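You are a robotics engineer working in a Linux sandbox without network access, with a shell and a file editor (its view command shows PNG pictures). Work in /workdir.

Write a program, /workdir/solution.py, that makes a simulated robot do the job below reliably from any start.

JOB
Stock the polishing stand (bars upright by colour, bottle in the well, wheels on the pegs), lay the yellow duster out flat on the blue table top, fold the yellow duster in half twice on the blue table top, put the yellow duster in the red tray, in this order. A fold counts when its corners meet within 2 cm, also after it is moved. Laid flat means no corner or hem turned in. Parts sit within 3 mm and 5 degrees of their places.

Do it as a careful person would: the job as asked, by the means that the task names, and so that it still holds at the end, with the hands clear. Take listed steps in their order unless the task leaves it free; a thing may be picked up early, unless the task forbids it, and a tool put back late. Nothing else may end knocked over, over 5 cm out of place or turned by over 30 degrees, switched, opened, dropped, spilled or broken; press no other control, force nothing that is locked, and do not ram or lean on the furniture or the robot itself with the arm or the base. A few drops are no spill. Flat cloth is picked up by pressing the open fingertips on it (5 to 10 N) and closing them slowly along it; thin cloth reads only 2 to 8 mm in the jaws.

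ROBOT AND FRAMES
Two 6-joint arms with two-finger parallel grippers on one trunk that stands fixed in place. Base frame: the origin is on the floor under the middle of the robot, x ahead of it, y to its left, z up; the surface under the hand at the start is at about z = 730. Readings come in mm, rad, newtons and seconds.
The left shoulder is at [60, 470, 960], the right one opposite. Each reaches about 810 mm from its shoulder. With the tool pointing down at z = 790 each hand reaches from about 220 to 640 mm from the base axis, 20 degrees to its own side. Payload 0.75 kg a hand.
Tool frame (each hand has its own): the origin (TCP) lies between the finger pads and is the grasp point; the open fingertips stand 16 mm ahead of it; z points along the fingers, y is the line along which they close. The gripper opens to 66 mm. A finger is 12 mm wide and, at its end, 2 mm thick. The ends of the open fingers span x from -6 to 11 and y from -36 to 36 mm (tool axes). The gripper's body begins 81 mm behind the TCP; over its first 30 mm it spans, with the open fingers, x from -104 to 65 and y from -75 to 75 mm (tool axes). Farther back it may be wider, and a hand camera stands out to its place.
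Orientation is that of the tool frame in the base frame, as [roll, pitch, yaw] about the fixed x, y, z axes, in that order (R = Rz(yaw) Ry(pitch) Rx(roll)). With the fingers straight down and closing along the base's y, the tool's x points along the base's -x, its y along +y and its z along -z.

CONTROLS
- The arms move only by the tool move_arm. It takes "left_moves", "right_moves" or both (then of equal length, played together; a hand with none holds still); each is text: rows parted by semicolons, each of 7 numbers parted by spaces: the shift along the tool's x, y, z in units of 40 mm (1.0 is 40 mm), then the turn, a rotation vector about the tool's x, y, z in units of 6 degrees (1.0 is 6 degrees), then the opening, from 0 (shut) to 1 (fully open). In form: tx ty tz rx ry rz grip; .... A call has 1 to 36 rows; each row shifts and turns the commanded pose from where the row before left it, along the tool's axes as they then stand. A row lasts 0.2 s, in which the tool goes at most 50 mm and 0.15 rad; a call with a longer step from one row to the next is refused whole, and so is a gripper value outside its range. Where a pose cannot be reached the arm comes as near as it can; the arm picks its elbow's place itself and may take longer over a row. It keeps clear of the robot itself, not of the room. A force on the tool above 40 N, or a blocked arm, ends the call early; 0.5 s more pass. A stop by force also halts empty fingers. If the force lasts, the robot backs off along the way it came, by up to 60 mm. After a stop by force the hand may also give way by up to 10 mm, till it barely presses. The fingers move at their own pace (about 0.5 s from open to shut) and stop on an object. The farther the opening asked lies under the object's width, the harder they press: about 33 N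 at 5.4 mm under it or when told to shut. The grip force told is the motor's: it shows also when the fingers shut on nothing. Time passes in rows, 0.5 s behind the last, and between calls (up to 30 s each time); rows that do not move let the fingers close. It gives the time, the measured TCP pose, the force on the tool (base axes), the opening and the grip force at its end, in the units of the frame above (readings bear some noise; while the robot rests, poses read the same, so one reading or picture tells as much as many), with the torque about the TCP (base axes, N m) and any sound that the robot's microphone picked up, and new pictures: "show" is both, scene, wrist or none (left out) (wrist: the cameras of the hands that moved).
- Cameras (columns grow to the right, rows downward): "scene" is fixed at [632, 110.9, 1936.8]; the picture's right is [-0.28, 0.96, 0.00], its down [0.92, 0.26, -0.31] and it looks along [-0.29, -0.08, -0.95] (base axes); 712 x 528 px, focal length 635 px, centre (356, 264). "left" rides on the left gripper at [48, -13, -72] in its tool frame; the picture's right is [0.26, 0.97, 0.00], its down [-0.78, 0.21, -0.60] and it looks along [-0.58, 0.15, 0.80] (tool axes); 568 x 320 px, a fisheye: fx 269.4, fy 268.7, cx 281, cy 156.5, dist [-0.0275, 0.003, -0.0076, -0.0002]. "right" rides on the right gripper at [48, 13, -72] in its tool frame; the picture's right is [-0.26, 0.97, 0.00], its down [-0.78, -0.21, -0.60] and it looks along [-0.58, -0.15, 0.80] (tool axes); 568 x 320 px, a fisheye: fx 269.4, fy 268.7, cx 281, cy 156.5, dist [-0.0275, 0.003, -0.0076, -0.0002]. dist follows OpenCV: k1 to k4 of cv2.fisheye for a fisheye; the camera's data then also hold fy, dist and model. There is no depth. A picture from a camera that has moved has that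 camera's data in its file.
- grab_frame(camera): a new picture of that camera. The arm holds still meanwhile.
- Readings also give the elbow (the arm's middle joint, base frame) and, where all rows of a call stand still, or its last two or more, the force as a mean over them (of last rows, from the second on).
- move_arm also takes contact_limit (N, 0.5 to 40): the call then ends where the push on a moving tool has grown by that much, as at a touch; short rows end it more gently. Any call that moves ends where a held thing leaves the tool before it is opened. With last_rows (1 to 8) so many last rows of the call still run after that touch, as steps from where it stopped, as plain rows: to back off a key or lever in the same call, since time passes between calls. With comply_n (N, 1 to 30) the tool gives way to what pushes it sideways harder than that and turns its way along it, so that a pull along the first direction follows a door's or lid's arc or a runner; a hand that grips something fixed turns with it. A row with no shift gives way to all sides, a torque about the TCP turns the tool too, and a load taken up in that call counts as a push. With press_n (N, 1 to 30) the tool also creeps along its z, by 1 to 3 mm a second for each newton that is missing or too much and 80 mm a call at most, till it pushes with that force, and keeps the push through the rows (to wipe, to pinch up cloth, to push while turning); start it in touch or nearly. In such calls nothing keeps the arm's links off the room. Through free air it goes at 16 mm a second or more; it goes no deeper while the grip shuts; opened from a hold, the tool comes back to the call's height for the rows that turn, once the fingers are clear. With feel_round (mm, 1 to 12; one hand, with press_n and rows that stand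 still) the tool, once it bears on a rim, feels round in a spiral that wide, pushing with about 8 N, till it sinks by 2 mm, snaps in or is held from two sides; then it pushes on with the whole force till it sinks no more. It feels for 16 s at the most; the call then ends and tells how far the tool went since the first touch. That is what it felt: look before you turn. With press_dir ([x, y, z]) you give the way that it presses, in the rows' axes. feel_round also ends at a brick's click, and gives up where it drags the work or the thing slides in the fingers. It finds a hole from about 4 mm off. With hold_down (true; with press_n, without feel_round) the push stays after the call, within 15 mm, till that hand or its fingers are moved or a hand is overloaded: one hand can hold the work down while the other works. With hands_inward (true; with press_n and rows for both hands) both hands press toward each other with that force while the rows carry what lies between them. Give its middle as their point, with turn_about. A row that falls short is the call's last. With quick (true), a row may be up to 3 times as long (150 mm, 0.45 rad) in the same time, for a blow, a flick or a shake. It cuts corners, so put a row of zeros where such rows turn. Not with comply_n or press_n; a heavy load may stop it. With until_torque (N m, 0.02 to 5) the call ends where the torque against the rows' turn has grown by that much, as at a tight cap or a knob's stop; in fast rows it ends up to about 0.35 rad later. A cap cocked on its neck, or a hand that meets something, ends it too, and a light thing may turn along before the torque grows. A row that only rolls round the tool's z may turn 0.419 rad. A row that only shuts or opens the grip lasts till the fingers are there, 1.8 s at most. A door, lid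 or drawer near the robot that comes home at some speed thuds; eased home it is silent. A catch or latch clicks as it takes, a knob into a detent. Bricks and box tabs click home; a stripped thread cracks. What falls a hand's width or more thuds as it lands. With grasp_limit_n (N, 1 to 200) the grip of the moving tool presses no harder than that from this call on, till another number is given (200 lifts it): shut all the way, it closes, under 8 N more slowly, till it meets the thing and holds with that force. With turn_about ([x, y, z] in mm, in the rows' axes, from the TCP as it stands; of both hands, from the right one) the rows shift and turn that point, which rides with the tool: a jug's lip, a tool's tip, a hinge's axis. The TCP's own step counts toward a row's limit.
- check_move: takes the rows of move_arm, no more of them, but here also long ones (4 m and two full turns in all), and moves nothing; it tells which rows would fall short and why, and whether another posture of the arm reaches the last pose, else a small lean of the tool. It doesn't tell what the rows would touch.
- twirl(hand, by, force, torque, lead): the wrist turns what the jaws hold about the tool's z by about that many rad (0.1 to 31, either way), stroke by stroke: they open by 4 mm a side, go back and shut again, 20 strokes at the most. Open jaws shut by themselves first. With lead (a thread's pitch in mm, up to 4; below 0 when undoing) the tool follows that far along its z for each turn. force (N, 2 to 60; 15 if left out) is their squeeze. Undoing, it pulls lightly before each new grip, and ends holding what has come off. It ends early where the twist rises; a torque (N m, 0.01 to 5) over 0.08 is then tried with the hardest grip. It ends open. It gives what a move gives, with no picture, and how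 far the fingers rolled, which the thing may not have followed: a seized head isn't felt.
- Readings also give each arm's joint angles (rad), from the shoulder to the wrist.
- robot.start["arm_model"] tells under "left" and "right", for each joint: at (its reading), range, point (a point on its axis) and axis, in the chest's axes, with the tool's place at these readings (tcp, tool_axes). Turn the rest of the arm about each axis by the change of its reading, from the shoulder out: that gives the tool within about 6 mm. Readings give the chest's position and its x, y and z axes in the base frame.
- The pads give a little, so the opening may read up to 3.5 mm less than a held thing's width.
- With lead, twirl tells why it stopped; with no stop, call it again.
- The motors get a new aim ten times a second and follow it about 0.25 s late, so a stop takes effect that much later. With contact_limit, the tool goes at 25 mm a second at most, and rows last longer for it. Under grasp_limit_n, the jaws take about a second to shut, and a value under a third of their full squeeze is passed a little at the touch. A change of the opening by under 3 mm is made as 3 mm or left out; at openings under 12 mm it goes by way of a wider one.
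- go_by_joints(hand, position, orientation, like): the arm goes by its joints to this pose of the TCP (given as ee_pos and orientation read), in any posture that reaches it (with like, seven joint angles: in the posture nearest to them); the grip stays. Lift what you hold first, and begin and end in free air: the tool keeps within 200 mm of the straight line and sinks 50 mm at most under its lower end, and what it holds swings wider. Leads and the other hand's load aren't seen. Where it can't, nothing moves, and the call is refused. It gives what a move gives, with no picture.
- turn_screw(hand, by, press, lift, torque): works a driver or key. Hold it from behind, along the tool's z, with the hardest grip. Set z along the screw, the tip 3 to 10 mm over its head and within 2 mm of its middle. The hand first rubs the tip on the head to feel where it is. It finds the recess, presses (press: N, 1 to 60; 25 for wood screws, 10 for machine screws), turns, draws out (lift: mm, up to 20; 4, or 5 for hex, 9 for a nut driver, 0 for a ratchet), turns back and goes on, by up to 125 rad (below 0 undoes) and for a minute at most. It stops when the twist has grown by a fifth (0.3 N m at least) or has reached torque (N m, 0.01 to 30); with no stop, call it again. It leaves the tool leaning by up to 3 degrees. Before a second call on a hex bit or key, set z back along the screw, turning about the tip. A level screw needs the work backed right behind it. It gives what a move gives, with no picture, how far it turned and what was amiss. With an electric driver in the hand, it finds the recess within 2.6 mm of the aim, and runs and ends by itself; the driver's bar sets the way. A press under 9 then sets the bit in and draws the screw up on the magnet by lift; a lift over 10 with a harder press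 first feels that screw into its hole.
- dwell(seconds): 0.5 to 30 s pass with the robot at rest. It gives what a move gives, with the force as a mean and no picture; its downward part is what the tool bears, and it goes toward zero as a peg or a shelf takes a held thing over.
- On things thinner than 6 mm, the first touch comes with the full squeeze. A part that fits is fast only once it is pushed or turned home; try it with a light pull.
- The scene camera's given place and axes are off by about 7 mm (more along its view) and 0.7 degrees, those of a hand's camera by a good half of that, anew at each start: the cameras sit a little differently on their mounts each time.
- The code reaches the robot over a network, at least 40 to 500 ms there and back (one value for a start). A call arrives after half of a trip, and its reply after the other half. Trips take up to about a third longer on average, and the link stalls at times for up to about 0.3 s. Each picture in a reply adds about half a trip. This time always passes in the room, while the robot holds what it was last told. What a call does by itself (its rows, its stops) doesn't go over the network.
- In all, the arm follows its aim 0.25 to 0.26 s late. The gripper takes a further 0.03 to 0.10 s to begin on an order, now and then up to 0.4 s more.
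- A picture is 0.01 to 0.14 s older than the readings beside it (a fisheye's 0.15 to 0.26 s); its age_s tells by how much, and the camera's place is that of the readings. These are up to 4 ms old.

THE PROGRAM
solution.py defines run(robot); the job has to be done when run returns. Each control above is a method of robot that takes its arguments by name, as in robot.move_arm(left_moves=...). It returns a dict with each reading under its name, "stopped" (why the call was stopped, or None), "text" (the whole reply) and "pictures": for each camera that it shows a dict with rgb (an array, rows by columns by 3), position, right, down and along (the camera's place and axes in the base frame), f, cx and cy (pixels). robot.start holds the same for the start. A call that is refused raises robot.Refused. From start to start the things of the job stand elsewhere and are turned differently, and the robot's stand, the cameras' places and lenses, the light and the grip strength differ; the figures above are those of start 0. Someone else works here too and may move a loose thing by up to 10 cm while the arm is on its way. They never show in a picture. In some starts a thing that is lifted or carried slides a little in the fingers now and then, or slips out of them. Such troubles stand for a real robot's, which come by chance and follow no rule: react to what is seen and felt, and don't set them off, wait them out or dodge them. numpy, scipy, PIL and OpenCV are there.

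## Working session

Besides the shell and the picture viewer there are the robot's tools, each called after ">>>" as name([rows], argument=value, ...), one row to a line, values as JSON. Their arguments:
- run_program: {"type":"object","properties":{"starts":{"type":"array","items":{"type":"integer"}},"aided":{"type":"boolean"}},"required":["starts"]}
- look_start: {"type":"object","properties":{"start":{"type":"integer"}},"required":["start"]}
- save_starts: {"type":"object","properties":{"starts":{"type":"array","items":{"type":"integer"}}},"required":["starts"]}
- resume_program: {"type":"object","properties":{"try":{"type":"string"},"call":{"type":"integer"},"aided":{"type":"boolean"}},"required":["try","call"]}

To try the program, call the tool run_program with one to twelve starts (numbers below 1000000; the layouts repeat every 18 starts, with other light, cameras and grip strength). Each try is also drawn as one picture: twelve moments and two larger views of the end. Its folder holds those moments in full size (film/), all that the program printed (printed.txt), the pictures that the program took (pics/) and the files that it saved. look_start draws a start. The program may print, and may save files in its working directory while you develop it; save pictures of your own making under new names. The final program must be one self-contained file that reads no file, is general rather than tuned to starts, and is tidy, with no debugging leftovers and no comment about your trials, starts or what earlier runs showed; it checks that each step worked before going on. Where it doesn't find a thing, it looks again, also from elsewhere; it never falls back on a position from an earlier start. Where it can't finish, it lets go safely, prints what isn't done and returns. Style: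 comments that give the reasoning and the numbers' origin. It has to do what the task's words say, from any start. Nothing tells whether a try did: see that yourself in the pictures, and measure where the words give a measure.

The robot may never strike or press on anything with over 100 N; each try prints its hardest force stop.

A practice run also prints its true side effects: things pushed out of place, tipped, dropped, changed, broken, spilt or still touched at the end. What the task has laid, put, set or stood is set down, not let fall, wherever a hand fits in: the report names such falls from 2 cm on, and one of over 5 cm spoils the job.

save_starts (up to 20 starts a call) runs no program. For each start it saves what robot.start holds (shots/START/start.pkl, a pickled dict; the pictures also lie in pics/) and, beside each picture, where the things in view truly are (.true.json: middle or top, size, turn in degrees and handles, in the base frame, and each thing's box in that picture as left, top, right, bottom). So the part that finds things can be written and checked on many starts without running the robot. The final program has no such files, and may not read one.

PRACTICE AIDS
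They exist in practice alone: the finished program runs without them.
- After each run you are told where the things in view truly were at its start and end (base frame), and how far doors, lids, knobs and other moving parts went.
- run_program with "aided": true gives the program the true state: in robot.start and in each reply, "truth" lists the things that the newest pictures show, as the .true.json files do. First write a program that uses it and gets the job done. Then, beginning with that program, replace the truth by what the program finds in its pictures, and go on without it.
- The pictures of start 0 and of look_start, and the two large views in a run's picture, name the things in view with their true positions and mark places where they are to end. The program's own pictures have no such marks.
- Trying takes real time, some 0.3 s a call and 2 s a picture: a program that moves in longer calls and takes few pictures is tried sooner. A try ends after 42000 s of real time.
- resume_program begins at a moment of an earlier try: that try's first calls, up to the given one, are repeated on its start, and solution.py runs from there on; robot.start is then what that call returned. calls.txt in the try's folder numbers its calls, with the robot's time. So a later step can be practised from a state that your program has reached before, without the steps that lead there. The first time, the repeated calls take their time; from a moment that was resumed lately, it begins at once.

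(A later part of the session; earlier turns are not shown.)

```bash
cd /workdir && python3 - <<'E'
def sub(f,a,b,n=1):
    s=open(f).read(); assert s.count(a)==n,(f,a,s.count(a)); open(f,'w').write(s.replace(a,b))
F='src/80_fold.py'
sub(F,'OVERHANG = 29.0','OVERHANG = 24.0')
sub(F,'self.go(arm, hand(45, 12, GAPE), hand(14, 9, GAPE), speed=12)','self.go(arm, hand(45, 9, GAPE), hand(34, low, GAPE), hand(15, low, GAPE), speed=12)')
sub(F,'(TRAY_RIM + 3, 9)), width)','(TRAY_RIM + 3, low)), width)')
sub(F,'left, heading = left_of(ahead), angle_of(ahead)','left, heading, low = left_of(ahead), angle_of(ahead), TRAY_FLOOR + 2.5')
sub(F,'out, low = np.r_[-left, 0], tips(arm)[2]','out, height = np.r_[-left, 0], tips(arm)[2]')
sub(F,'(TABLE_Z + 15 - low)','(TABLE_Z + 15 - height)')
sub(F,'''        if arm.width < 1.9:             # two layers read more, so one has stayed behind: draw the end farther over the rim
''','''        if arm.width < 2.1:             # two layers read more, so one has stayed behind: draw the end to its place
''')
sub(F,'np.r_[12 * left, 3]','np.r_[np.clip(2 * (OVERHANG + 3 - self.overhang(cloth)), -6, 10) * left, 3]')
sub(F,'''and ends 3 mm far''','''and ends 2 mm far''')
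sub(F,'(HALF - depth + 3)','(HALF - depth + 2)')
E
grep -n "TRAY_FLOOR" src/30_world.py src/40_parts.py; sed -n 1,33p src/50_stock.py; sed -n 47,200p src/50_stock.py; sed -n 120,218p src/40_parts.py
```

```text
src/40_parts.py:12:TRAY_HALF, TRAY_RIM, TRAY_FLOOR = 105.0, 25.0, 4.0
# ---------------------------------------------------------------- stocking the stand

SYMMETRIES = {"bar": [np.eye(3), np.diag([-1, -1, 1]), np.diag([1, -1, -1]), np.diag([-1, 1, -1])],
              "bottle": [rot_z(k * 15 * DEG) for k in range(24)]}
SYMMETRIES["wheel"] = SYMMETRIES["bottle"]
# N. The plastic bottle gets a light grip; a wheel needs a firm one, or the peg's top tips it in the jaws.
SQUEEZE = {"bar": 28.0, "bottle": 20.0, "wheel": 40.0}


class Grip:
    """A way to hold a kind of part: `tool` is the tool's pose in the part's frame."""

    def __init__(self, kind, heading, lean):
        # The fingers cross the part's axis at `cross` and end `beyond` it: high on a bar and clear of
        # the rack, on the bottle's straight side, and with 3 mm to spare under them on a wheel.
        cross, beyond = {"bar": (23.0, 12.0), "bottle": (2.0, 12.0), "wheel": (1.5, 5.5)}[kind]
        if lean < -40 * DEG:
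            beyond = 5.0                # these grips are for a fallen part, which lies low
        R = hand_turn(heading, lean)
        self.tool = Pose(cross * UP + R @ (-TIP_X, 0, beyond - TIP), R)
        self.width = np.ptp(SHAPES[kind] @ R[:, 1])
        self.opening = min(FULL_OPEN, self.width + 16)
        self.square = abs(np.sin(2 * heading)) < 0.1


# Leaning forward lengthens the reach. A fallen part is stood up by leaning from +42 to -48 degrees.
LEANS = np.radians([0, 8, 16, 24, 31, 37, 42, 46, 50, -12, -24, -36, -48, -90])
# Where a bar's faces can't be got at, it is taken across a diagonal and moved into the open.
DIAGONAL = np.arctan2(11, 17)
GRIPS = {kind: [Grip(kind, heading, lean) for lean in LEANS for heading in headings]
         for kind, headings in (("bar", (0, np.pi / 2, DIAGONAL, -DIAGONAL)), ("bottle", [0]), ("wheel", [0]))}


class Stocker(Pilot):

    def tag_colours(self):
        """The colour of each pocket's tag."""
        order = max(itertools.permutations(range(3)), key=lambda order: self.tag_votes[range(3), order].sum())
        return [BAR_COLOURS[k] for k in order]

    def seats(self):
        """Bars, bottle, wheels. The far seats come first, so that no filled one is in the hand's way."""
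        def seat(colour, xy, top):
            return Seat(colour, self.stand * Pose((*xy, PLATE_TOP - SHAPES[KINDS[colour]][:, 2].min())), top - PLATE_TOP)

        def far_first(seats):
            return sorted(seats, key=lambda seat: -norm(seat.pose.p - self.right.shoulder))

        return (far_first([seat(colour, pocket, RACK_TOP) for colour, pocket in zip(self.tag_colours(), POCKETS)])
                + [seat("red", WELL, RACK_TOP)] + far_first([seat("grey", peg, PEG_TOP) for peg in PEGS]))

    def merit(self, arm, tool, opening, underside, columns):
        """How well a hand fits at a pose, and the gap that it leaves to other things; None if it can't be there."""
        if abs(tool.R[2, 1]) > 0.2 or tool.R[2, 2] > -0.55 or arm.room(tool) < 0:
            return None
        hover = hovering(tool, FLIGHT)
        room = min(arm.room(pose) for pose in (tool, hover, tool.raised(FLIGHT)))
        points = hand_points(opening)
        floor = np.maximum(underside, TABLE_Z + PLATE_TOP * self.on_stand(tool(points), 1))
        if room < 0 or (tool(points)[:, 2] - floor).min() < 2 or tool(HAND_BODY)[:, 2].min() < underside + 12:
            return None
        gap = min(columns.clearance(pose(points)) for pose in (tool, tool.toward(hover, 0.5), hover))
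        q = arm.solve(tool)
        lean = np.arccos(min(1.0, -tool.R[2, 2]))
        return min(gap, 14) + 30 * min(room, 0.2) - 7 * lean - 2 * abs(q[3]) - 1.5 * abs(q[5]), gap

    def holds(self, part, pose, spare, least, among=None):
        """For each arm and grip, or for those `among`, the best tool pose at a part's pose, with a gap of at least `least`."""
        columns, best = self.obstacles(part), {}
        underside = pose(SHAPES[part.kind])[:, 2].min()
        for (arm, grip), turn in itertools.product(among or itertools.product(self.arms, GRIPS[part.kind]), SYMMETRIES[part.kind]):
            tool = pose * Pose(R=turn) * grip.tool
            merit = self.merit(arm, tool, min(grip.width + spare, FULL_OPEN), underside, columns)
            if merit and merit[1] >= least and merit[0] > best.get((arm, grip), (-99,))[0]:
                best[arm, grip] = merit[0], tool
        return best

    def free_spots(self, part):
        """Places on the table where a part can be set down to be taken anew, the roomiest nearby first."""
        columns, spots = self.obstacles(part), []
        for x, y in itertools.product(range(-190, 120, 40), range(-440, 200, 40)):
            spot = self.table((x, y, 0))
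            gap = min(columns.clearance(spot[None]), norm(self.heap - spot).min(initial=999))
            if gap > 55 and not self.on_stand(spot, 45) and norm(spot - self.tray.p) > TRAY_HALF:
                spots.append((min(gap, 110) - 0.08 * norm(spot - part.pose.p), spot[:2]))
        return [spot for _, spot in sorted(spots, key=lambda pair: -pair[0])[:30]]

    def plan(self, part, seat):
        """The next carry on the way to the seat: arm, grip, the tool's pose at both ends, and the goal."""
        def carry(picks, puts, goal):
            common = [key for key in picks if key in puts and (key[1].square or goal is not seat)]
            if common:
                key = max(common, key=lambda key: picks[key][0] + puts[key][0] + 30 * key[1].square)
                return (*key, picks[key][1], puts[key][1], goal)
            return None

        for least in (7.0, 2.0):
            picks, finals = self.holds(part, part.pose, 16, least), self.holds(part, seat.pose, 8, least)
            if carry(picks, finals, seat):
                return carry(picks, finals, seat)
            # No one grip suits both ends: go by way of a free spot, turning the part or standing it up.
            yaws = self.stand.yaw + np.radians((0, 90, 45, 135) if part.kind == "bar" else [0])
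            spots = self.free_spots(part) if picks and finals else []
            for spot, yaw in itertools.product(spots, yaws):
                stop = Seat(part.colour, resting(part.kind, *spot, yaw))
                first = carry(picks, self.holds(part, stop.pose, 16, 10.0, picks), stop)
                if first and carry(self.holds(part, stop.pose, 16, 10.0, finals), finals, seat):
                    return first
            for spot in [] if part.upright else spots:
                standing = self.holds(part, resting(part.kind, *spot), 16, 10.0)
                for yaw in np.radians(range(0, 360, 45)) if standing else ():
                    stop = Seat(part.colour, Pose(at(spot, part.pose.p[2] - TABLE_Z), rot_z(yaw) @ part.pose.R))
                    first = carry(picks, self.holds(part, stop.pose, 16, 10.0, picks), stop)
                    if first and carry(self.holds(part, stop.pose, 16, 10.0, standing), standing, stop):
                        return first
        return None

    def inspect(self, spot):
        """Look at a spot of the table with the nearer hand's camera."""
        arm = min(self.arms, key=lambda arm: norm(arm.shoulder - spot))
        for yaw, lean in ((0, 0), (0, 25), (70, 0), (-70, 0), (130, 0), (-130, 0)):
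            pose = self.viewpoint(arm, spot, np.arctan2(*(spot - arm.shoulder)[1::-1]) + yaw * DEG, lean * DEG, 200)
            if pose:
                self.park(self.other(arm))
                self.fly(arm, pose, opening=FULL_OPEN)
                self.notice(self.look(arm))
                return

    def search(self, colour, closely):
        """Look for loose parts of a colour: from above, then with the hands out of the way, then with them."""
        def found():
            return [part for part in self.loose if part.colour == colour]

        self.notice(self.look())
        if not found():
            self.park()
            self.notice(self.look())
        for y, x in itertools.product(range(-400, 401, 160), (-150, 60)):
            if not found():
                self.inspect(self.table((x, y, 0)))
        for part in found():
            if closely or not part.upright:     # from above, a fallen part and a standing one may look alike
                self.inspect(part.pose.p)
        return found()

    def pick(self, arm, part, grip, tool):
        """Take a part. Returns it as last seen, or None if it isn't where the plan had it or isn't gripped."""
        self.park(self.other(arm))
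        top = part.points[:, 2].max() - TABLE_Z
        self.fly(arm, hovering(tool, FLIGHT + 10), opening=FULL_OPEN)
        for height in (top + 14, 0):
            view = self.look(arm)
            near = [new for new in (self.notice(view) if height else []) if new.colour == part.colour
                    and norm(new.pose.p - part.pose.p) < 15]
            seen = near[0] if near else tracked(view, part)
            turns = [rotvec(seen.pose.R @ turn @ part.pose.R.T) for turn in SYMMETRIES[part.kind]] if seen else [UP]
            turn = min(turns, key=norm) * (part.kind == "bar" or not part.upright)
            self.loose = [other for other in self.loose if other is not part and other is not seen] + [seen] * bool(seen)
            if not seen or norm(turn) > 15 * DEG:
                note("pick: not seen or turned", part.colour, turn)
                self.go(arm, hovering(tool, FLIGHT + 10))
                return None
            note("pick: seen", part.colour, seen.match, seen.pose.p - part.pose.p, turn[2] / DEG)
            turn = rot_z(turn[2])
            tool, part = Pose(seen.pose.p + turn @ (tool.p - part.pose.p), turn @ tool.R), seen
            if height:
                self.go(arm, hovering(tool, height), speed=15, opening=grip.opening)
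        self.go(arm, tool.backed(8), speed=10)
        self.go(arm, tool, speed=5)
        self.hold_still({arm: 0}, 2, grasp_limit_n=SQUEEZE[part.kind])
        note("pick: shut", arm.width, grip.width, arm.pose.p - tool.p)
        if not (-7 if grip.square else -25) < arm.width - grip.width < 2.5:
            self.hold_still({arm: grip.opening})
            self.go(arm, hovering(tool, FLIGHT + 10), speed=15)
            return None
        return part

    def held_pose(self, view, part, held):
        """Where the part sits in the tool frame, given where it last sat; None if the picture doesn't tell.

        Between the jaws it can slide along the tool's x and z, and turn about y.
        """
        view, hand, shape = copy.copy(view), view.arm.pose, COLOURED[part.kind]
        view.clear = view.clear.copy()
        for colour, (_, y) in zip(self.tag_colours(), POCKETS):
            if colour == part.colour:   # the tag would pass for a piece of the bar
                view.cover(self.stand(box_points(*TAG_X, y - TAG_HALF, y + TAG_HALF, RACK_TOP, RACK_TOP)), 6)
    for stance in STANCES[kind]:
        lying = stance[2, 2] < 0.5
        x, y, _ = view.lift(mask_pixels(blob).mean(0), resting(kind, 0, 0, 0, stance, floor).p[2] - TABLE_Z)
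        yaws = np.arange(0, 180, 45) if kind == "bar" else np.arange(0, 360, 60) if lying else [0]
        for yaw in np.radians(yaws):
            pose = outline.fit(COLOURED[kind], lambda v: resting(kind, x + v[0], y + v[1], yaw + v[2], stance, floor),
                               (30, 30, 1.0))
            # A part counts as fallen only where that explains its patch clearly better.
            found.append(Part(colour, pose, outline.match(pose(COLOURED[kind])) - 0.05 * lying))
        if max(part.match for part in found) > 0.86:
            break
    part = max(found, key=lambda part: part.match)
    rough = part.pose
    part.pose = sharpened(view, kind, lambda v: rough.moved((v[0], v[1], 0), v[2] * UP), (4, 4, 0.3), (3, 2, 2))[0]
    return part


def tracked(view, part):
    """The part where a picture has it, if that is close to its known place. It need not show whole."""
    pose, share = sharpened(view, part.kind, lambda v: part.pose.moved((v[0], v[1], 0), v[2] * UP),
                            (3, 3, 0.05), (10, 6, 3, 2))
    body = view.silhouette(pose(COLOURED[part.kind])) & view.clear
    coloured = view.painted(part.colour)[body].sum() / max(body.sum(), 200)
    note("tracked", part.colour, share, coloured, pose.p - part.pose.p)
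    return Part(part.colour, pose, share) if min(share, coloured) > 0.3 and share + coloured > 1.05 else None


def patches(view, colour, region):
    """Patches of a part's colour with holes and notches filled, each with its area in mm2."""
    mask = view.painted(colour) & region
    if colour == "grey":
        mask &= view.light > 0.8 * np.median(view.light[region & view.clear])
    for blob in blobs(grown(grown(mask, -1), 1), 40):
        pixels = mask_pixels(blob)
        filled = cv2.fillConvexPoly(blob.astype(np.uint8), cv2.convexHull(pixels.astype(np.int32)), 1) > 0
        distance = norm(view.lift(pixels.mean(0), 20) - view.pose.p)
        yield filled, filled.sum() * (distance / view.lens.focal[0]) ** 2


class Finder(World):
    """Keeps track of the loose parts."""

    def __init__(self, robot):
        super().__init__(robot)
        self.loose, self.seated, self.tray, self.heap = [], [], None, np.zeros((0, 3))

    def find_tray(self, view):
        """The tray is the one large red thing on the table. True if it is found."""
        for blob, area in patches(view, "red", self.over_table(view.spots(), 10)):
            if area > 15000:
                outline, (x, y, _) = Outline(view, blob), view.lift(mask_pixels(blob).mean(0), 10)
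                fits = [outline.fit(TRAY, lambda v: on_table(x + v[0], y + v[1], yaw + v[2]), (40, 40, 1.0))
                        for yaw in (0.0, 45 * DEG)]
                best = max(fits, key=lambda pose: outline.match(pose(TRAY)))
                if outline.match(best(TRAY)) > 0.85:
                    self.tray = on_table(*best.p[:2], wrap(best.yaw, np.pi / 2))
                    return True
        return False

    def on_stand(self, points, margin=0.0):
        return (np.abs(self.stand.inv()(points)[..., :2]) < np.add(PLATE_HALF, margin)).all(-1)

    def parts_seen(self, view):
        region = self.over_table(view.spots(), 10) | self.over_table(view.spots(80), 10)
        stand = view.silhouette(self.stand(box_points(*STAND_BOX)))
        for body in [part.points for part in self.seated] + [self.tray(TRAY)]:
            region &= ~grown(view.silhouette(body), 3)
        region &= ~grown(grown(view.painted("yellow"), -1), 4)      # the duster's shaded folds look brown
        seen = []
        for colour, kind in KINDS.items():
            found = []
            for blob, area in patches(view, colour, region & ~grown(stand, 2) if kind == "wheel" else region):
                # From a bar's end face (750 mm2) to its broadside (2900), less what may be hidden.
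                part = part_in(view, blob, colour) if 450 < area < 5000 else None
                if part and self.on_stand(part.pose.p, -3):
                    part = part_in(view, blob, colour, PLATE_TOP)
                if part and part.match > 0.62 and self.over_table(part.pose.p, -5):
                    found.append(part)
            found.sort(key=lambda part: -part.match)
            seen += found[:len(PEGS) if kind == "wheel" else 1]
        return seen

    def notice(self, view):
        """Bring the loose parts up to date with a picture. Returns those that it shows."""
        def plain(part):
            shown = view.shows(view.project(part.points)).mean()
            return shown > 0.7 and norm(part.pose.p - view.pose.p) < 380 if view.arm else shown > 0.55

        def same(a, b):
            return a.colour == b.colour and (a.kind != "wheel" or norm(a.pose.p - b.pose.p) < 40)

        def gone(part):
            return plain(part) and not view.painted(part.colour)[view.silhouette(part.points)].mean() > 0.25

        seen = [part for part in self.parts_seen(view) if plain(part)]
        if view.arm is None:
            self.heap = view.lift(mask_pixels(grown(view.painted("yellow"), -1))[::10], 10)
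        self.loose = seen + [old for old in self.loose if not any(same(old, new) for new in seen) and not gone(old)]
        return seen
```

```bash
cd /workdir/dev && cat > t112.py <<'E'
from dry import *
import time
w=restore('/workdir/runs/166_start168/ck251.pkl'); print([(p.colour,p.pose.p,p.upright,p.pose.R.round(2)) for p in w.loose])
for n in (105,125,252):
    try: v=load('/workdir/runs/166_start168/v%03d.pkl'%n)
    except: continue
    print(n,[ (t['middle'],t.get('turned')) for t in v.truth if t['name']=='compound bar'])
    print([(p.colour,p.pose.p,p.upright) for p in w.parts_seen(v)])
seat=w.empty_seats()[0]
for p in w.loose:
    for least in (7,2,-3):
        h=w.holds(p,p.pose,16,least); print(least,len(h),[(a.name,g.square,round(np.arccos(-t.R[2,2])/DEG),round(heading_of(t)/DEG), (g.tool.R[:,2]).round(2)) for (a,g),(m,t) in h.items()])
    t=time.time(); print(w.plan(p,seat),time.time()-t)
E
python3 t112.py; grep -n "STANCES" -B1 -A3 ../src/40_parts.py | head -30
```

```text
[('blue', array([248.4, 201.1, 741. ]), np.False_, array([[ 0. ,  0.6,  0.8],
       [-0. ,  0.8, -0.6],
       [-1. ,  0. ,  0. ]]))]
16-ON_SIDE = rot_y(np.pi / 2)
17:STANCES = {"bar": [np.eye(3), ON_SIDE, ON_SIDE @ rot_z(np.pi / 2)], "bottle": [np.eye(3), ON_SIDE],
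18-           "wheel": [np.eye(3)]}
19-
20-
--
119-        return None
120:    for stance in STANCES[kind]:
121-        lying = stance[2, 2] < 0.5
122-        x, y, _ = view.lift(mask_pixels(blob).mean(0), resting(kind, 0, 0, 0, stance, floor).p[2] - TABLE_Z)
123-        yaws = np.arange(0, 180, 45) if kind == "bar" else np.arange(0, 360, 60) if lying else [0]Traceback (most recent call last):
  File "/workdir/dev/t112.py", line 7, in <module>
    print(n,[ (t['middle'],t.get('turned')) for t in v.truth if t['name']=='compound bar'])
               ~^^^^^^^^^^
KeyError: 'middle'
```

```bash
cd /workdir/dev && sed -i "s/(t\['middle'\],t.get('turned'))/{k:x for k,x in t.items() if k not in ('name','box')}/" t112.py && python3 t112.py | cut -c1-900
```

```text
[('blue', array([248.4, 201.1, 741. ]), np.False_, array([[ 0. ,  0.6,  0.8],
       [-0. ,  0.8, -0.6],
       [-1. ,  0. ,  0. ]]))]
105 [{'centre': [512.0, -91.0, 774.0], 'size': [34.0, 22.0, 72.0], 'yaw': 89.0, 'tilt': 0, 'foot_top_z': [738.0, 810.0]}, {'centre': [511.0, -152.0, 774.0], 'size': [34.0, 22.0, 72.0], 'yaw': 90.0, 'tilt': 0, 'foot_top_z': [738.0, 810.0]}, {'centre': [238.0, 203.0, 741.0], 'size': [34.0, 22.0, 72.0], 'yaw': -130.0, 'tilt': 90, 'foot_top_z': [730.0, 752.0]}]
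[('blue', array([247.6, 201.3, 741. ]), np.False_), ('red', array([ 352.8, -306. ,  770. ]), np.True_), ('grey', array([261.7,  25.9, 739. ]), np.True_), ('grey', array([ 264.3, -198.8,  739. ]), np.True_), ('grey', array([ 282.1, -279.7,  739. ]), np.True_)]
252 [{'centre': [512.0, -91.0, 774.0], 'size': [34.0, 22.0, 72.0], 'yaw': 89.0, 'tilt': 0, 'foot_top_z': [738.0, 810.0]}, {'centre': [511.0, -152.0, 774.0], 'size': [34.0, 22.0, 72.0], 'yaw': 90.0, 'tilt': 0, 'foot_top_z': [738.0, 810.0]}, {'centre': [238.0, 203.0, 741.0], 'size': [34.0, 22.0, 72.0], 'yaw': -130.0, 'tilt': 90, 'foot_top_z': [730.0, 752.0]}]
[('blue', array([247.6, 201.3, 741. ]), np.False_)]
7 0 []
2 0 []
-3 1 [('left', np.True_, 0, 140, array([-1.,  0., -0.]))]
None 0.4398531913757324
```

```bash
cd /workdir && sed -i 's/-12, -24, -36, -48, -90\])/-12, -24, -36, -48, -62, -76, -90])/' src/50_stock.py && ./b.sh main_g && cd dev && python3 t112.py | cut -c1-400 | tail -4 && cat > t113.py <<'E'
from dry import *
import time
w=restore('/workdir/runs/166_start168/ck251.pkl'); seat=w.empty_seats()[0]; g=np.random.default_rng(0); t=time.time()
for x in (215,235,260):
    o=[]
    for y in (-250,-100,50,200):
        for yaw in (0,45,90,135):
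            p=Part('blue',resting('bar',x,y,yaw*DEG,STANCES['bar'][1+g.integers(2)])); w.loose=[p]; o.append('.' if w.plan(p,seat) else 'X')
        o.append(' ')
    print(x,''.join(o),round(time.time()-t),flush=True)
E
timeout 280 python3 t113.py
```

```text
7 1 [('left', np.True_, 14, 140, array([-1. ,  0. , -0.2]))]
2 1 [('left', np.True_, 14, 140, array([-1. ,  0. , -0.2]))]
-3 2 [('left', np.True_, 14, 140, array([-1. ,  0. , -0.2])), ('left', np.True_, 0, 140, array([-1.,  0., -0.]))]
(<lib.Arm object at 0x7fa83a5378c0>, <lib.Grip object at 0x7fa81fb6f460>, <lib.Pose object at 0x7fa81fba7650>, <lib.Pose object at 0x7fa81fbbb530>, <lib.Seat object at 0x7fa81fba7a70>) 0.561661958694458
215 ..X. ..X. ..X. ..X.  6
235 ..X. ..X. ..X. ..XX  11
260 .... .... .... ....  18
```

```bash
cd /workdir && ls && wc -l src/* && cat src/90_job.py && cat build.py && cat b.sh
```

```text
__pycache__
b.sh
build.py
dev
kin0.py
mont.py
pics
runs
shots
sim
solution.py
src
src_old1
src_old10
src_old11
src_old12
src_old13
src_old14
src_old15
src_old2
src_old3
src_old4
src_old5
src_old6
src_old7
src_old8
src_old9
start0
v
zoom.py
   103 src/00_head.py
   234 src/10_arm.py
   219 src/20_vision.py
   313 src/30_world.py
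   218 src/40_parts.py
    78 src/45_room.py
   365 src/50_stock.py
   219 src/55_cloth.py
   264 src/60_hands.py
   345 src/70_duster.py
   195 src/80_fold.py
    35 src/90_job.py
  2588 total
# ---------------------------------------------------------------- the job

def see_to_stand(world):
    """Stock the stand. Returns what isn't done."""
    try:
        world.stock()
    except Failed as reason:
        world.park()
        return [str(reason)]
    return []


def see_to_duster(world):
    """Spread, fold and stow the duster, anew if a fold comes out untidy. Returns what isn't done."""
    try:
        while not world.fold_and_stow(world.spread()):
            pass
    except (Failed, Lost):
        return ["the duster is not folded twice and in the tray"]
    return []


def run(robot):
    world = Folder(robot)
    try:
        world.calibrate()
        if not any(world.find_tray(world.look()) for _ in range(3)):
            raise Failed("the tray was not found")
        see_to_stand(world)
        # The duster has been swung about beside the stand, so that is checked once more in the end.
        undone = see_to_duster(world) + see_to_stand(world)
    except (Failed, robot.Refused) as reason:
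        undone = ["the job: %s" % reason]
    for words in undone:
        print("Not done:", words)
import sys,glob,re
parts=sorted(glob.glob('/workdir/src/*.py'))
txt='\n\n'.join(open(p).read().strip('\n')+'\n' for p in parts)
open('/workdir/dev/lib.py','w').write(txt)
if len(sys.argv)>1:
    txt+='\n\n'+open('/workdir/dev/debug.py').read()+'\n\n'+open(sys.argv[1]).read()
else:
    txt='\n'.join(l for l in txt.split('\n') if not (l.endswith('# dbg') or re.match(r'\s*(note|cloth_truth|checkpoint|spy_corner)\(',l)))
    compile(txt,'solution','exec')
open('/workdir/solution.py','w').write(txt)
#!/bin/sh
cat dev/exp.py dev/folds.py dev/$1.py > /tmp/main.py && python3 build.py /tmp/main.py
```

```bash
cd /workdir && cat src/80_fold.py
```

```text
# ---------------------------------------------------------------- folding, and the tray
#
# A pinch on the table gets only the top layer. So the doubled duster is laid with its left end on the tray's rim,
# where a finger can get under it, and the second fold leaves a bulge that serves the same purpose.

HALF = SIDE / 2
SPINE_SPAN = 46.0                       # a pinch this wide bends the duster sharply where the first fold is to be
STRIP_HALF = HALF / 2 - 4               # from the doubled duster's open edge to its middle line; the fold's bend takes the rest
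OVERHANG = 24.0                         # with less the end slides off the rim, with more it sags into the tray
RAMP_LOSS = 2.0                         # what the ramp up to the rim takes of the length, less the hems' roundness
CREST = 28.0                            # the second fold's bulge is highest so far inside its outline
# Height and slant in degrees of the finger that is to get under that bulge: just clear of the table, then scraping on it.
SCOOPS = [(3.0, 42), (1.0, 42), (-1.0, 32)]
GAPE = 40.0


def double_lay(run):
    """How far before their end, and how high, the fingertips go as they lay the doubled duster. The hems touch down
    on a shallow ramp, so that the table sweeps curled corners open; the longer the `run`, the surer."""
    return [(run, HALF + 14), (run, HALF - 7), (0.45 * run, 90), (28, 45), (3, 23), (0, 20)]


def gliding(arm, stations, speed):
    """A path from where a hand stands through stations. Each has a point for the fingertips and, in degrees,
    the heading, the lean, and how far the fingers trail behind as the hand goes to its left."""
    heading, pitch, back = Rotation.from_matrix(arm.pose.R @ DOWN).as_euler("ZXY", degrees=True)
    rows = paced([(*tips(arm), heading, -back, -pitch), *((*point, *angles) for point, *angles in stations)], speed)
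    return [tips_at(row[:3], *row[3:] * (DEG, DEG, -DEG)) for row in rows[1:]]


def levelled(pose, point):
    """A hand that leans as at this pose, but with its jaws level and its fingertips at a point."""
    heading, _, back = Rotation.from_matrix(pose.R @ DOWN).as_euler("ZXY")
    return tips_at(point, heading, -back)


def gaping(shut, width, way=UP):
    """The pose at which only the finger on the side `way` has moved to open the jaws to a width."""
    return shut.moved(width / 2 * shut.R[:, 1] * np.sign(shut.R[:, 1] @ way))


K = dict(spy=False)  # dbg


class Folder(Spreader):

    def rim_before(self, point):
        """The nearest point of the outer edge of the tray's rim along the lane."""
        return self.tray((self.tray.inv()(at(point, 0))[0], -TRAY_HALF, 0))[:2]

    def fold_first(self, cloth):
        """Lift the duster by its middle line, so that the halves hang down evenly and no corner is bent in the jaws.
        Then draw it onto the table toward the robot, with the hems trailing."""
        _, ahead, _ = cloth.frame()
        corners = cloth.quad()
        right, left = (corners[np.argsort(side * corners @ left_of(ahead))[:2]].mean(0) for side in (1, -1))
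        across = unit(left - right)
        # The near half comes to lie underneath, where the fold's bend takes 7 mm more of it.
        centre, width = cloth.chord((left + right) / 2 + 3.5 * ahead, across, 24)
        pair = self.best_pair(*(self.pinch_options(arm, centre + (side * (width / 2 - 13) + 2) * across, across, (0,), SPINE_SPAN)
                                for arm, side in zip(self.arms, (1, -1))))
        if not pair:
            self.slide(cloth, -angle_of(ahead), self.bed - (5, 8))
            raise Lost
        # The slack that the duster lay with is drawn out, so that the fold runs straight between the hands.
        apart = self.pinch_both(*pair[1:], SPINE_SPAN, together=True) + np.clip(0.7 * (SIDE - width), 0, 6)
        goals = {arm: arm.pose.raised(TABLE_Z + 32 - tips(arm)[2]) for arm in self.arms}
        for _ in range(2):              # the aims have crept under the table top, so the first call falls short
            self.bear({arm: line(arm.pose, goal, 10) for arm, goal in goals.items()})
        x = max(PLATFORM_X + 140, self.tray.p[0] - TRAY_HALF + 5)
        end, here = np.array([x, self.rim_before((x + 60, 0))[1] + OVERHANG + RAMP_LOSS - HALF]), (tips(self.left) + tips(self.right)) / 2
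        run = min(230.0, self.farthest - 70 - x)
        while run > 155 and norm(end + (run, -apart / 2) - self.right.shoulder[:2]) > 740:      # farther out the hand has to lean too much
            run -= 5
        note("run", run)
        points = [at(here, 70), at(here, HALF + 26), *(at(end + step * X, height + TRAY_RIM / 2) for step, height in double_lay(run))]
        self.carry_both(points[:4], apart, 15, slope=TRAY_RIM / apart)
        self.carry_both(points[4:], apart, 22, slope=TRAY_RIM / apart)
        # The rear fingers stay while the jaws open, and then stroke down what stood in them.
        widths = (13.0, 32.0, 50.0)
        self.play({arm: [arm.pose.moved((-width / 2, 0, 0)) for width in widths] for arm in self.arms}, dict.fromkeys(self.arms, widths))
        self.play({arm: through([arm.pose, *(levelled(arm.pose, at(tips(arm)[:2] - 28 * X, floor + height)) for height in (12, 70))], 10)
                   for arm, floor in zip(self.arms, (TRAY_RIM, 0))})

    def strip_ends(self, cloth):
        """The point at which the strip's middle line crosses the rim, and its right end. Both are taken from the
        open edge, on which the corners lie."""
        middle, ahead, _ = cloth.frame()
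        left = left_of(ahead)
        on_rim = middle + (self.rim_before(middle) - middle) @ left * left
        crossing = cloth_in(cloth.view, TRAY_RIM + 2).edge(on_rim - 14 * left, ahead, 8) + 14 * left - STRIP_HALF * ahead
        return crossing, cloth.edge(cloth.edge(middle - (HALF - 26) * left, ahead, 15) - STRIP_HALF * ahead, -left, 40)

    def overhang(self, cloth):
        return SIDE - RAMP_LOSS - norm(np.subtract(*self.strip_ends(cloth)))

    def fold_second(self, cloth):
        """Take both layers flat between the fingers where they overhang the rim, and lay that end on the other."""
        arm, (crossing, right) = self.left, self.strip_ends(cloth)
        ahead = cloth.frame()[1]
        left, heading, low = left_of(ahead), angle_of(ahead), TRAY_FLOOR + 2.5

        def hand(inside, height, width):
            return gaping(tips_at(at(crossing + inside * left, height), heading, 0, -45 * DEG), max(width, 6))

        note("overhang", self.overhang(cloth), "skew", (crossing - right) @ ahead)
        self.fly(arm, hand(45, 80, GAPE), opening=GAPE)
        self.go(arm, hand(45, 9, GAPE), hand(34, low, GAPE), hand(15, low, GAPE), speed=12)
        widths = closing(GAPE, 7)
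        self.play({arm: [hand(11, np.interp(width, (13, GAPE), (TRAY_RIM + 3, low)), width) for width in widths]}, {arm: widths})
        self.check_hold(arm)
        if arm.width < 2.1:             # two layers read more, so one has stayed behind: draw the end to its place
            note("ONE LAYER", arm.width)
            self.go(arm, arm.pose.moved(np.r_[np.clip(2 * (OVERHANG + 3 - self.overhang(cloth)), -6, 10) * left, 3]), speed=5)
            raise Lost
        # The end may sag, so the length of the duster tells better than the picture how deep the grip is.
        held = tips(arm)[:2]
        depth, skew = SIDE - RAMP_LOSS - (held - right) @ left, (crossing - right) @ ahead
        hinge = right + (held - crossing) @ ahead * ahead + HALF * left
        # The arc is 2 mm slack, lest it drag the lower half, and ends 2 mm far, since the end creeps back as it is let go.
        radius, goal = HALF - depth - 2, at(hinge - (HALF - depth + 2) * left, 20)
        # The fingers turn with the end as far as the arm's reach allows, lest they crease it.
        last = max(pitch for pitch in range(-30, 41, 2) if pitch == -30 or arm.room(tips_at(goal - (0, 25, 0), heading, 0, pitch * DEG)) > 0.02)
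        note("grip", arm.width, "depth", depth, "last", last)
        stations = [(at(hinge + radius * np.cos(angle * DEG) * left + skew * max(0.0, 1 - angle / 70) * ahead,
                        radius * np.sin(angle * DEG) + LAYER * (1 + angle / 90)), heading / DEG, 0, np.interp(angle, (40, 90, 130), (45, 0, -last)))
                    for angle in (25, 45, 70, 90, 115, 140, 160)]
        self.bear({arm: gliding(arm, stations + [(goal, heading / DEG, 0, -last)], 14)})
        note("laid", arm.width, tips(arm) - goal)
        # The finger under the end is drawn out, and the other one strokes the end down.
        out, height = np.r_[-left, 0], tips(arm)[2]
        opened = [gaping(arm.pose, width, -out) for width in (13, 20)]
        self.play({arm: opened}, {arm: (13, 20)})
        self.go(arm, opened[-1].moved(24 * out + (TABLE_Z + 15 - height) * UP), opened[-1].moved(28 * out + 50 * UP), speed=10)

    def scoop(self, fold, ahead, height, pitch):
        """Shut the slanting jaws on a fold. The lower fingertip slides in under it at this height, and the upper one
        comes straight down on its crest; any other way it would pull the top layer along."""
        arm, out, widths = self.left, np.r_[left_of(ahead), 0], np.r_[GAPE + 4, closing(GAPE + 4, 4)]
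        path = [gaping(tips_at(at(fold, height) + (gap * np.cos(pitch) - CREST) * out, angle_of(ahead), -8 * DEG, -pitch), gap)
                for gap in widths.clip(13)]
        note("scoop", height, min(map(arm.room, path)), self.obstacles().clearance(path[0](hand_points(44))), self.obstacles().clearance(path[-1](hand_points(6))))
        self.fly(arm, path[0].raised(60), opening=widths[0])
        self.go(arm, path[0].raised(4), speed=15)
        self.settle({arm: path[0]})
        if K["spy"]: wpeek(self, "before")  # dbg
        self.play({arm: path[1:]}, {arm: widths[1:]})
        if K["spy"]: wpeek(self, "held")  # dbg

    def into_tray(self, cloth):
        """Take the packet by its second fold, which bulges so that a slanting finger slides under it, and draw it
        over the rim into the tray. Hung up, its layers would shift on each other."""
        arm, (middle, ahead, _) = self.left, cloth.frame()
        for height, pitch in SCOOPS:
            self.scoop(cloth.edge(middle, left_of(ahead), 15), ahead, height, pitch * DEG)
            if holding(arm):
                break
            self.let_go(arm)
        self.check_hold(arm)
        way, heading = self.tray.R[:2, 1], self.tray.yaw / DEG
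        end = self.tray.p[:2] + (HALF / 2 - 8) * way
        stations = [(at(tips(arm)[:2] + 12 * way, 40), angle_of(ahead) / DEG, -8, pitch)]
        stations += [(at(end - step * way, height), heading, -8, trail)
                     for step, height, trail in ((170, 70, 30), (70, 70, 28), (15, 36, 28), (0, 15, 25))]
        if K["spy"]: self.bear({arm: gliding(arm, stations[:2], 14)}); wpeek(self, "lifted"); stations = stations[2:]  # dbg
        self.bear({arm: gliding(arm, stations, 14)})
        if K["spy"]: wpeek(self, "laid")  # dbg
        self.let_go(arm)

    def in_tray(self, cloth):
        return np.abs(self.tray.inv()(np.c_[cloth.outline, np.zeros(len(cloth.outline))])[:, :2]).max() < TRAY_HALF

    def fold_and_stow(self, cloth):
        """Take the flat duster through both folds and into the tray. False if it has to be spread anew."""
        # Each step with the height at which the outline then lies, and the test that it has to pass.
        steps = [(self.fold_first, 2 * LAYER, lambda cloth: cloth.folded(SIDE) and abs(self.overhang(cloth) - OVERHANG) < 21),
                 (self.fold_second, 3 * LAYER, lambda cloth: cloth.folded(HALF)),
                 (self.into_tray, 3 * LAYER + TRAY_FLOOR, lambda cloth: cloth.folded(HALF) and self.in_tray(cloth))]
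        as_before = lambda cloth: cloth.flat(BLUNT + 4)
        for step, height, worked in steps:
            for _ in range(4):
                try:
                    step(cloth)
                except Lost:
                    note("LOST", step.__name__, [l.split(", in ")[1] for l in traceback.format_exc().split("\n") if ", in " in l][1:])
                    pass
                self.release()
                cloth = self.duster(height)
                report(self, step.__name__, cloth, worked(cloth))  # dbg
                if worked(cloth) or not as_before(cloth):
                    break
            if not worked(cloth):
                return False
            as_before = worked
        return True
```

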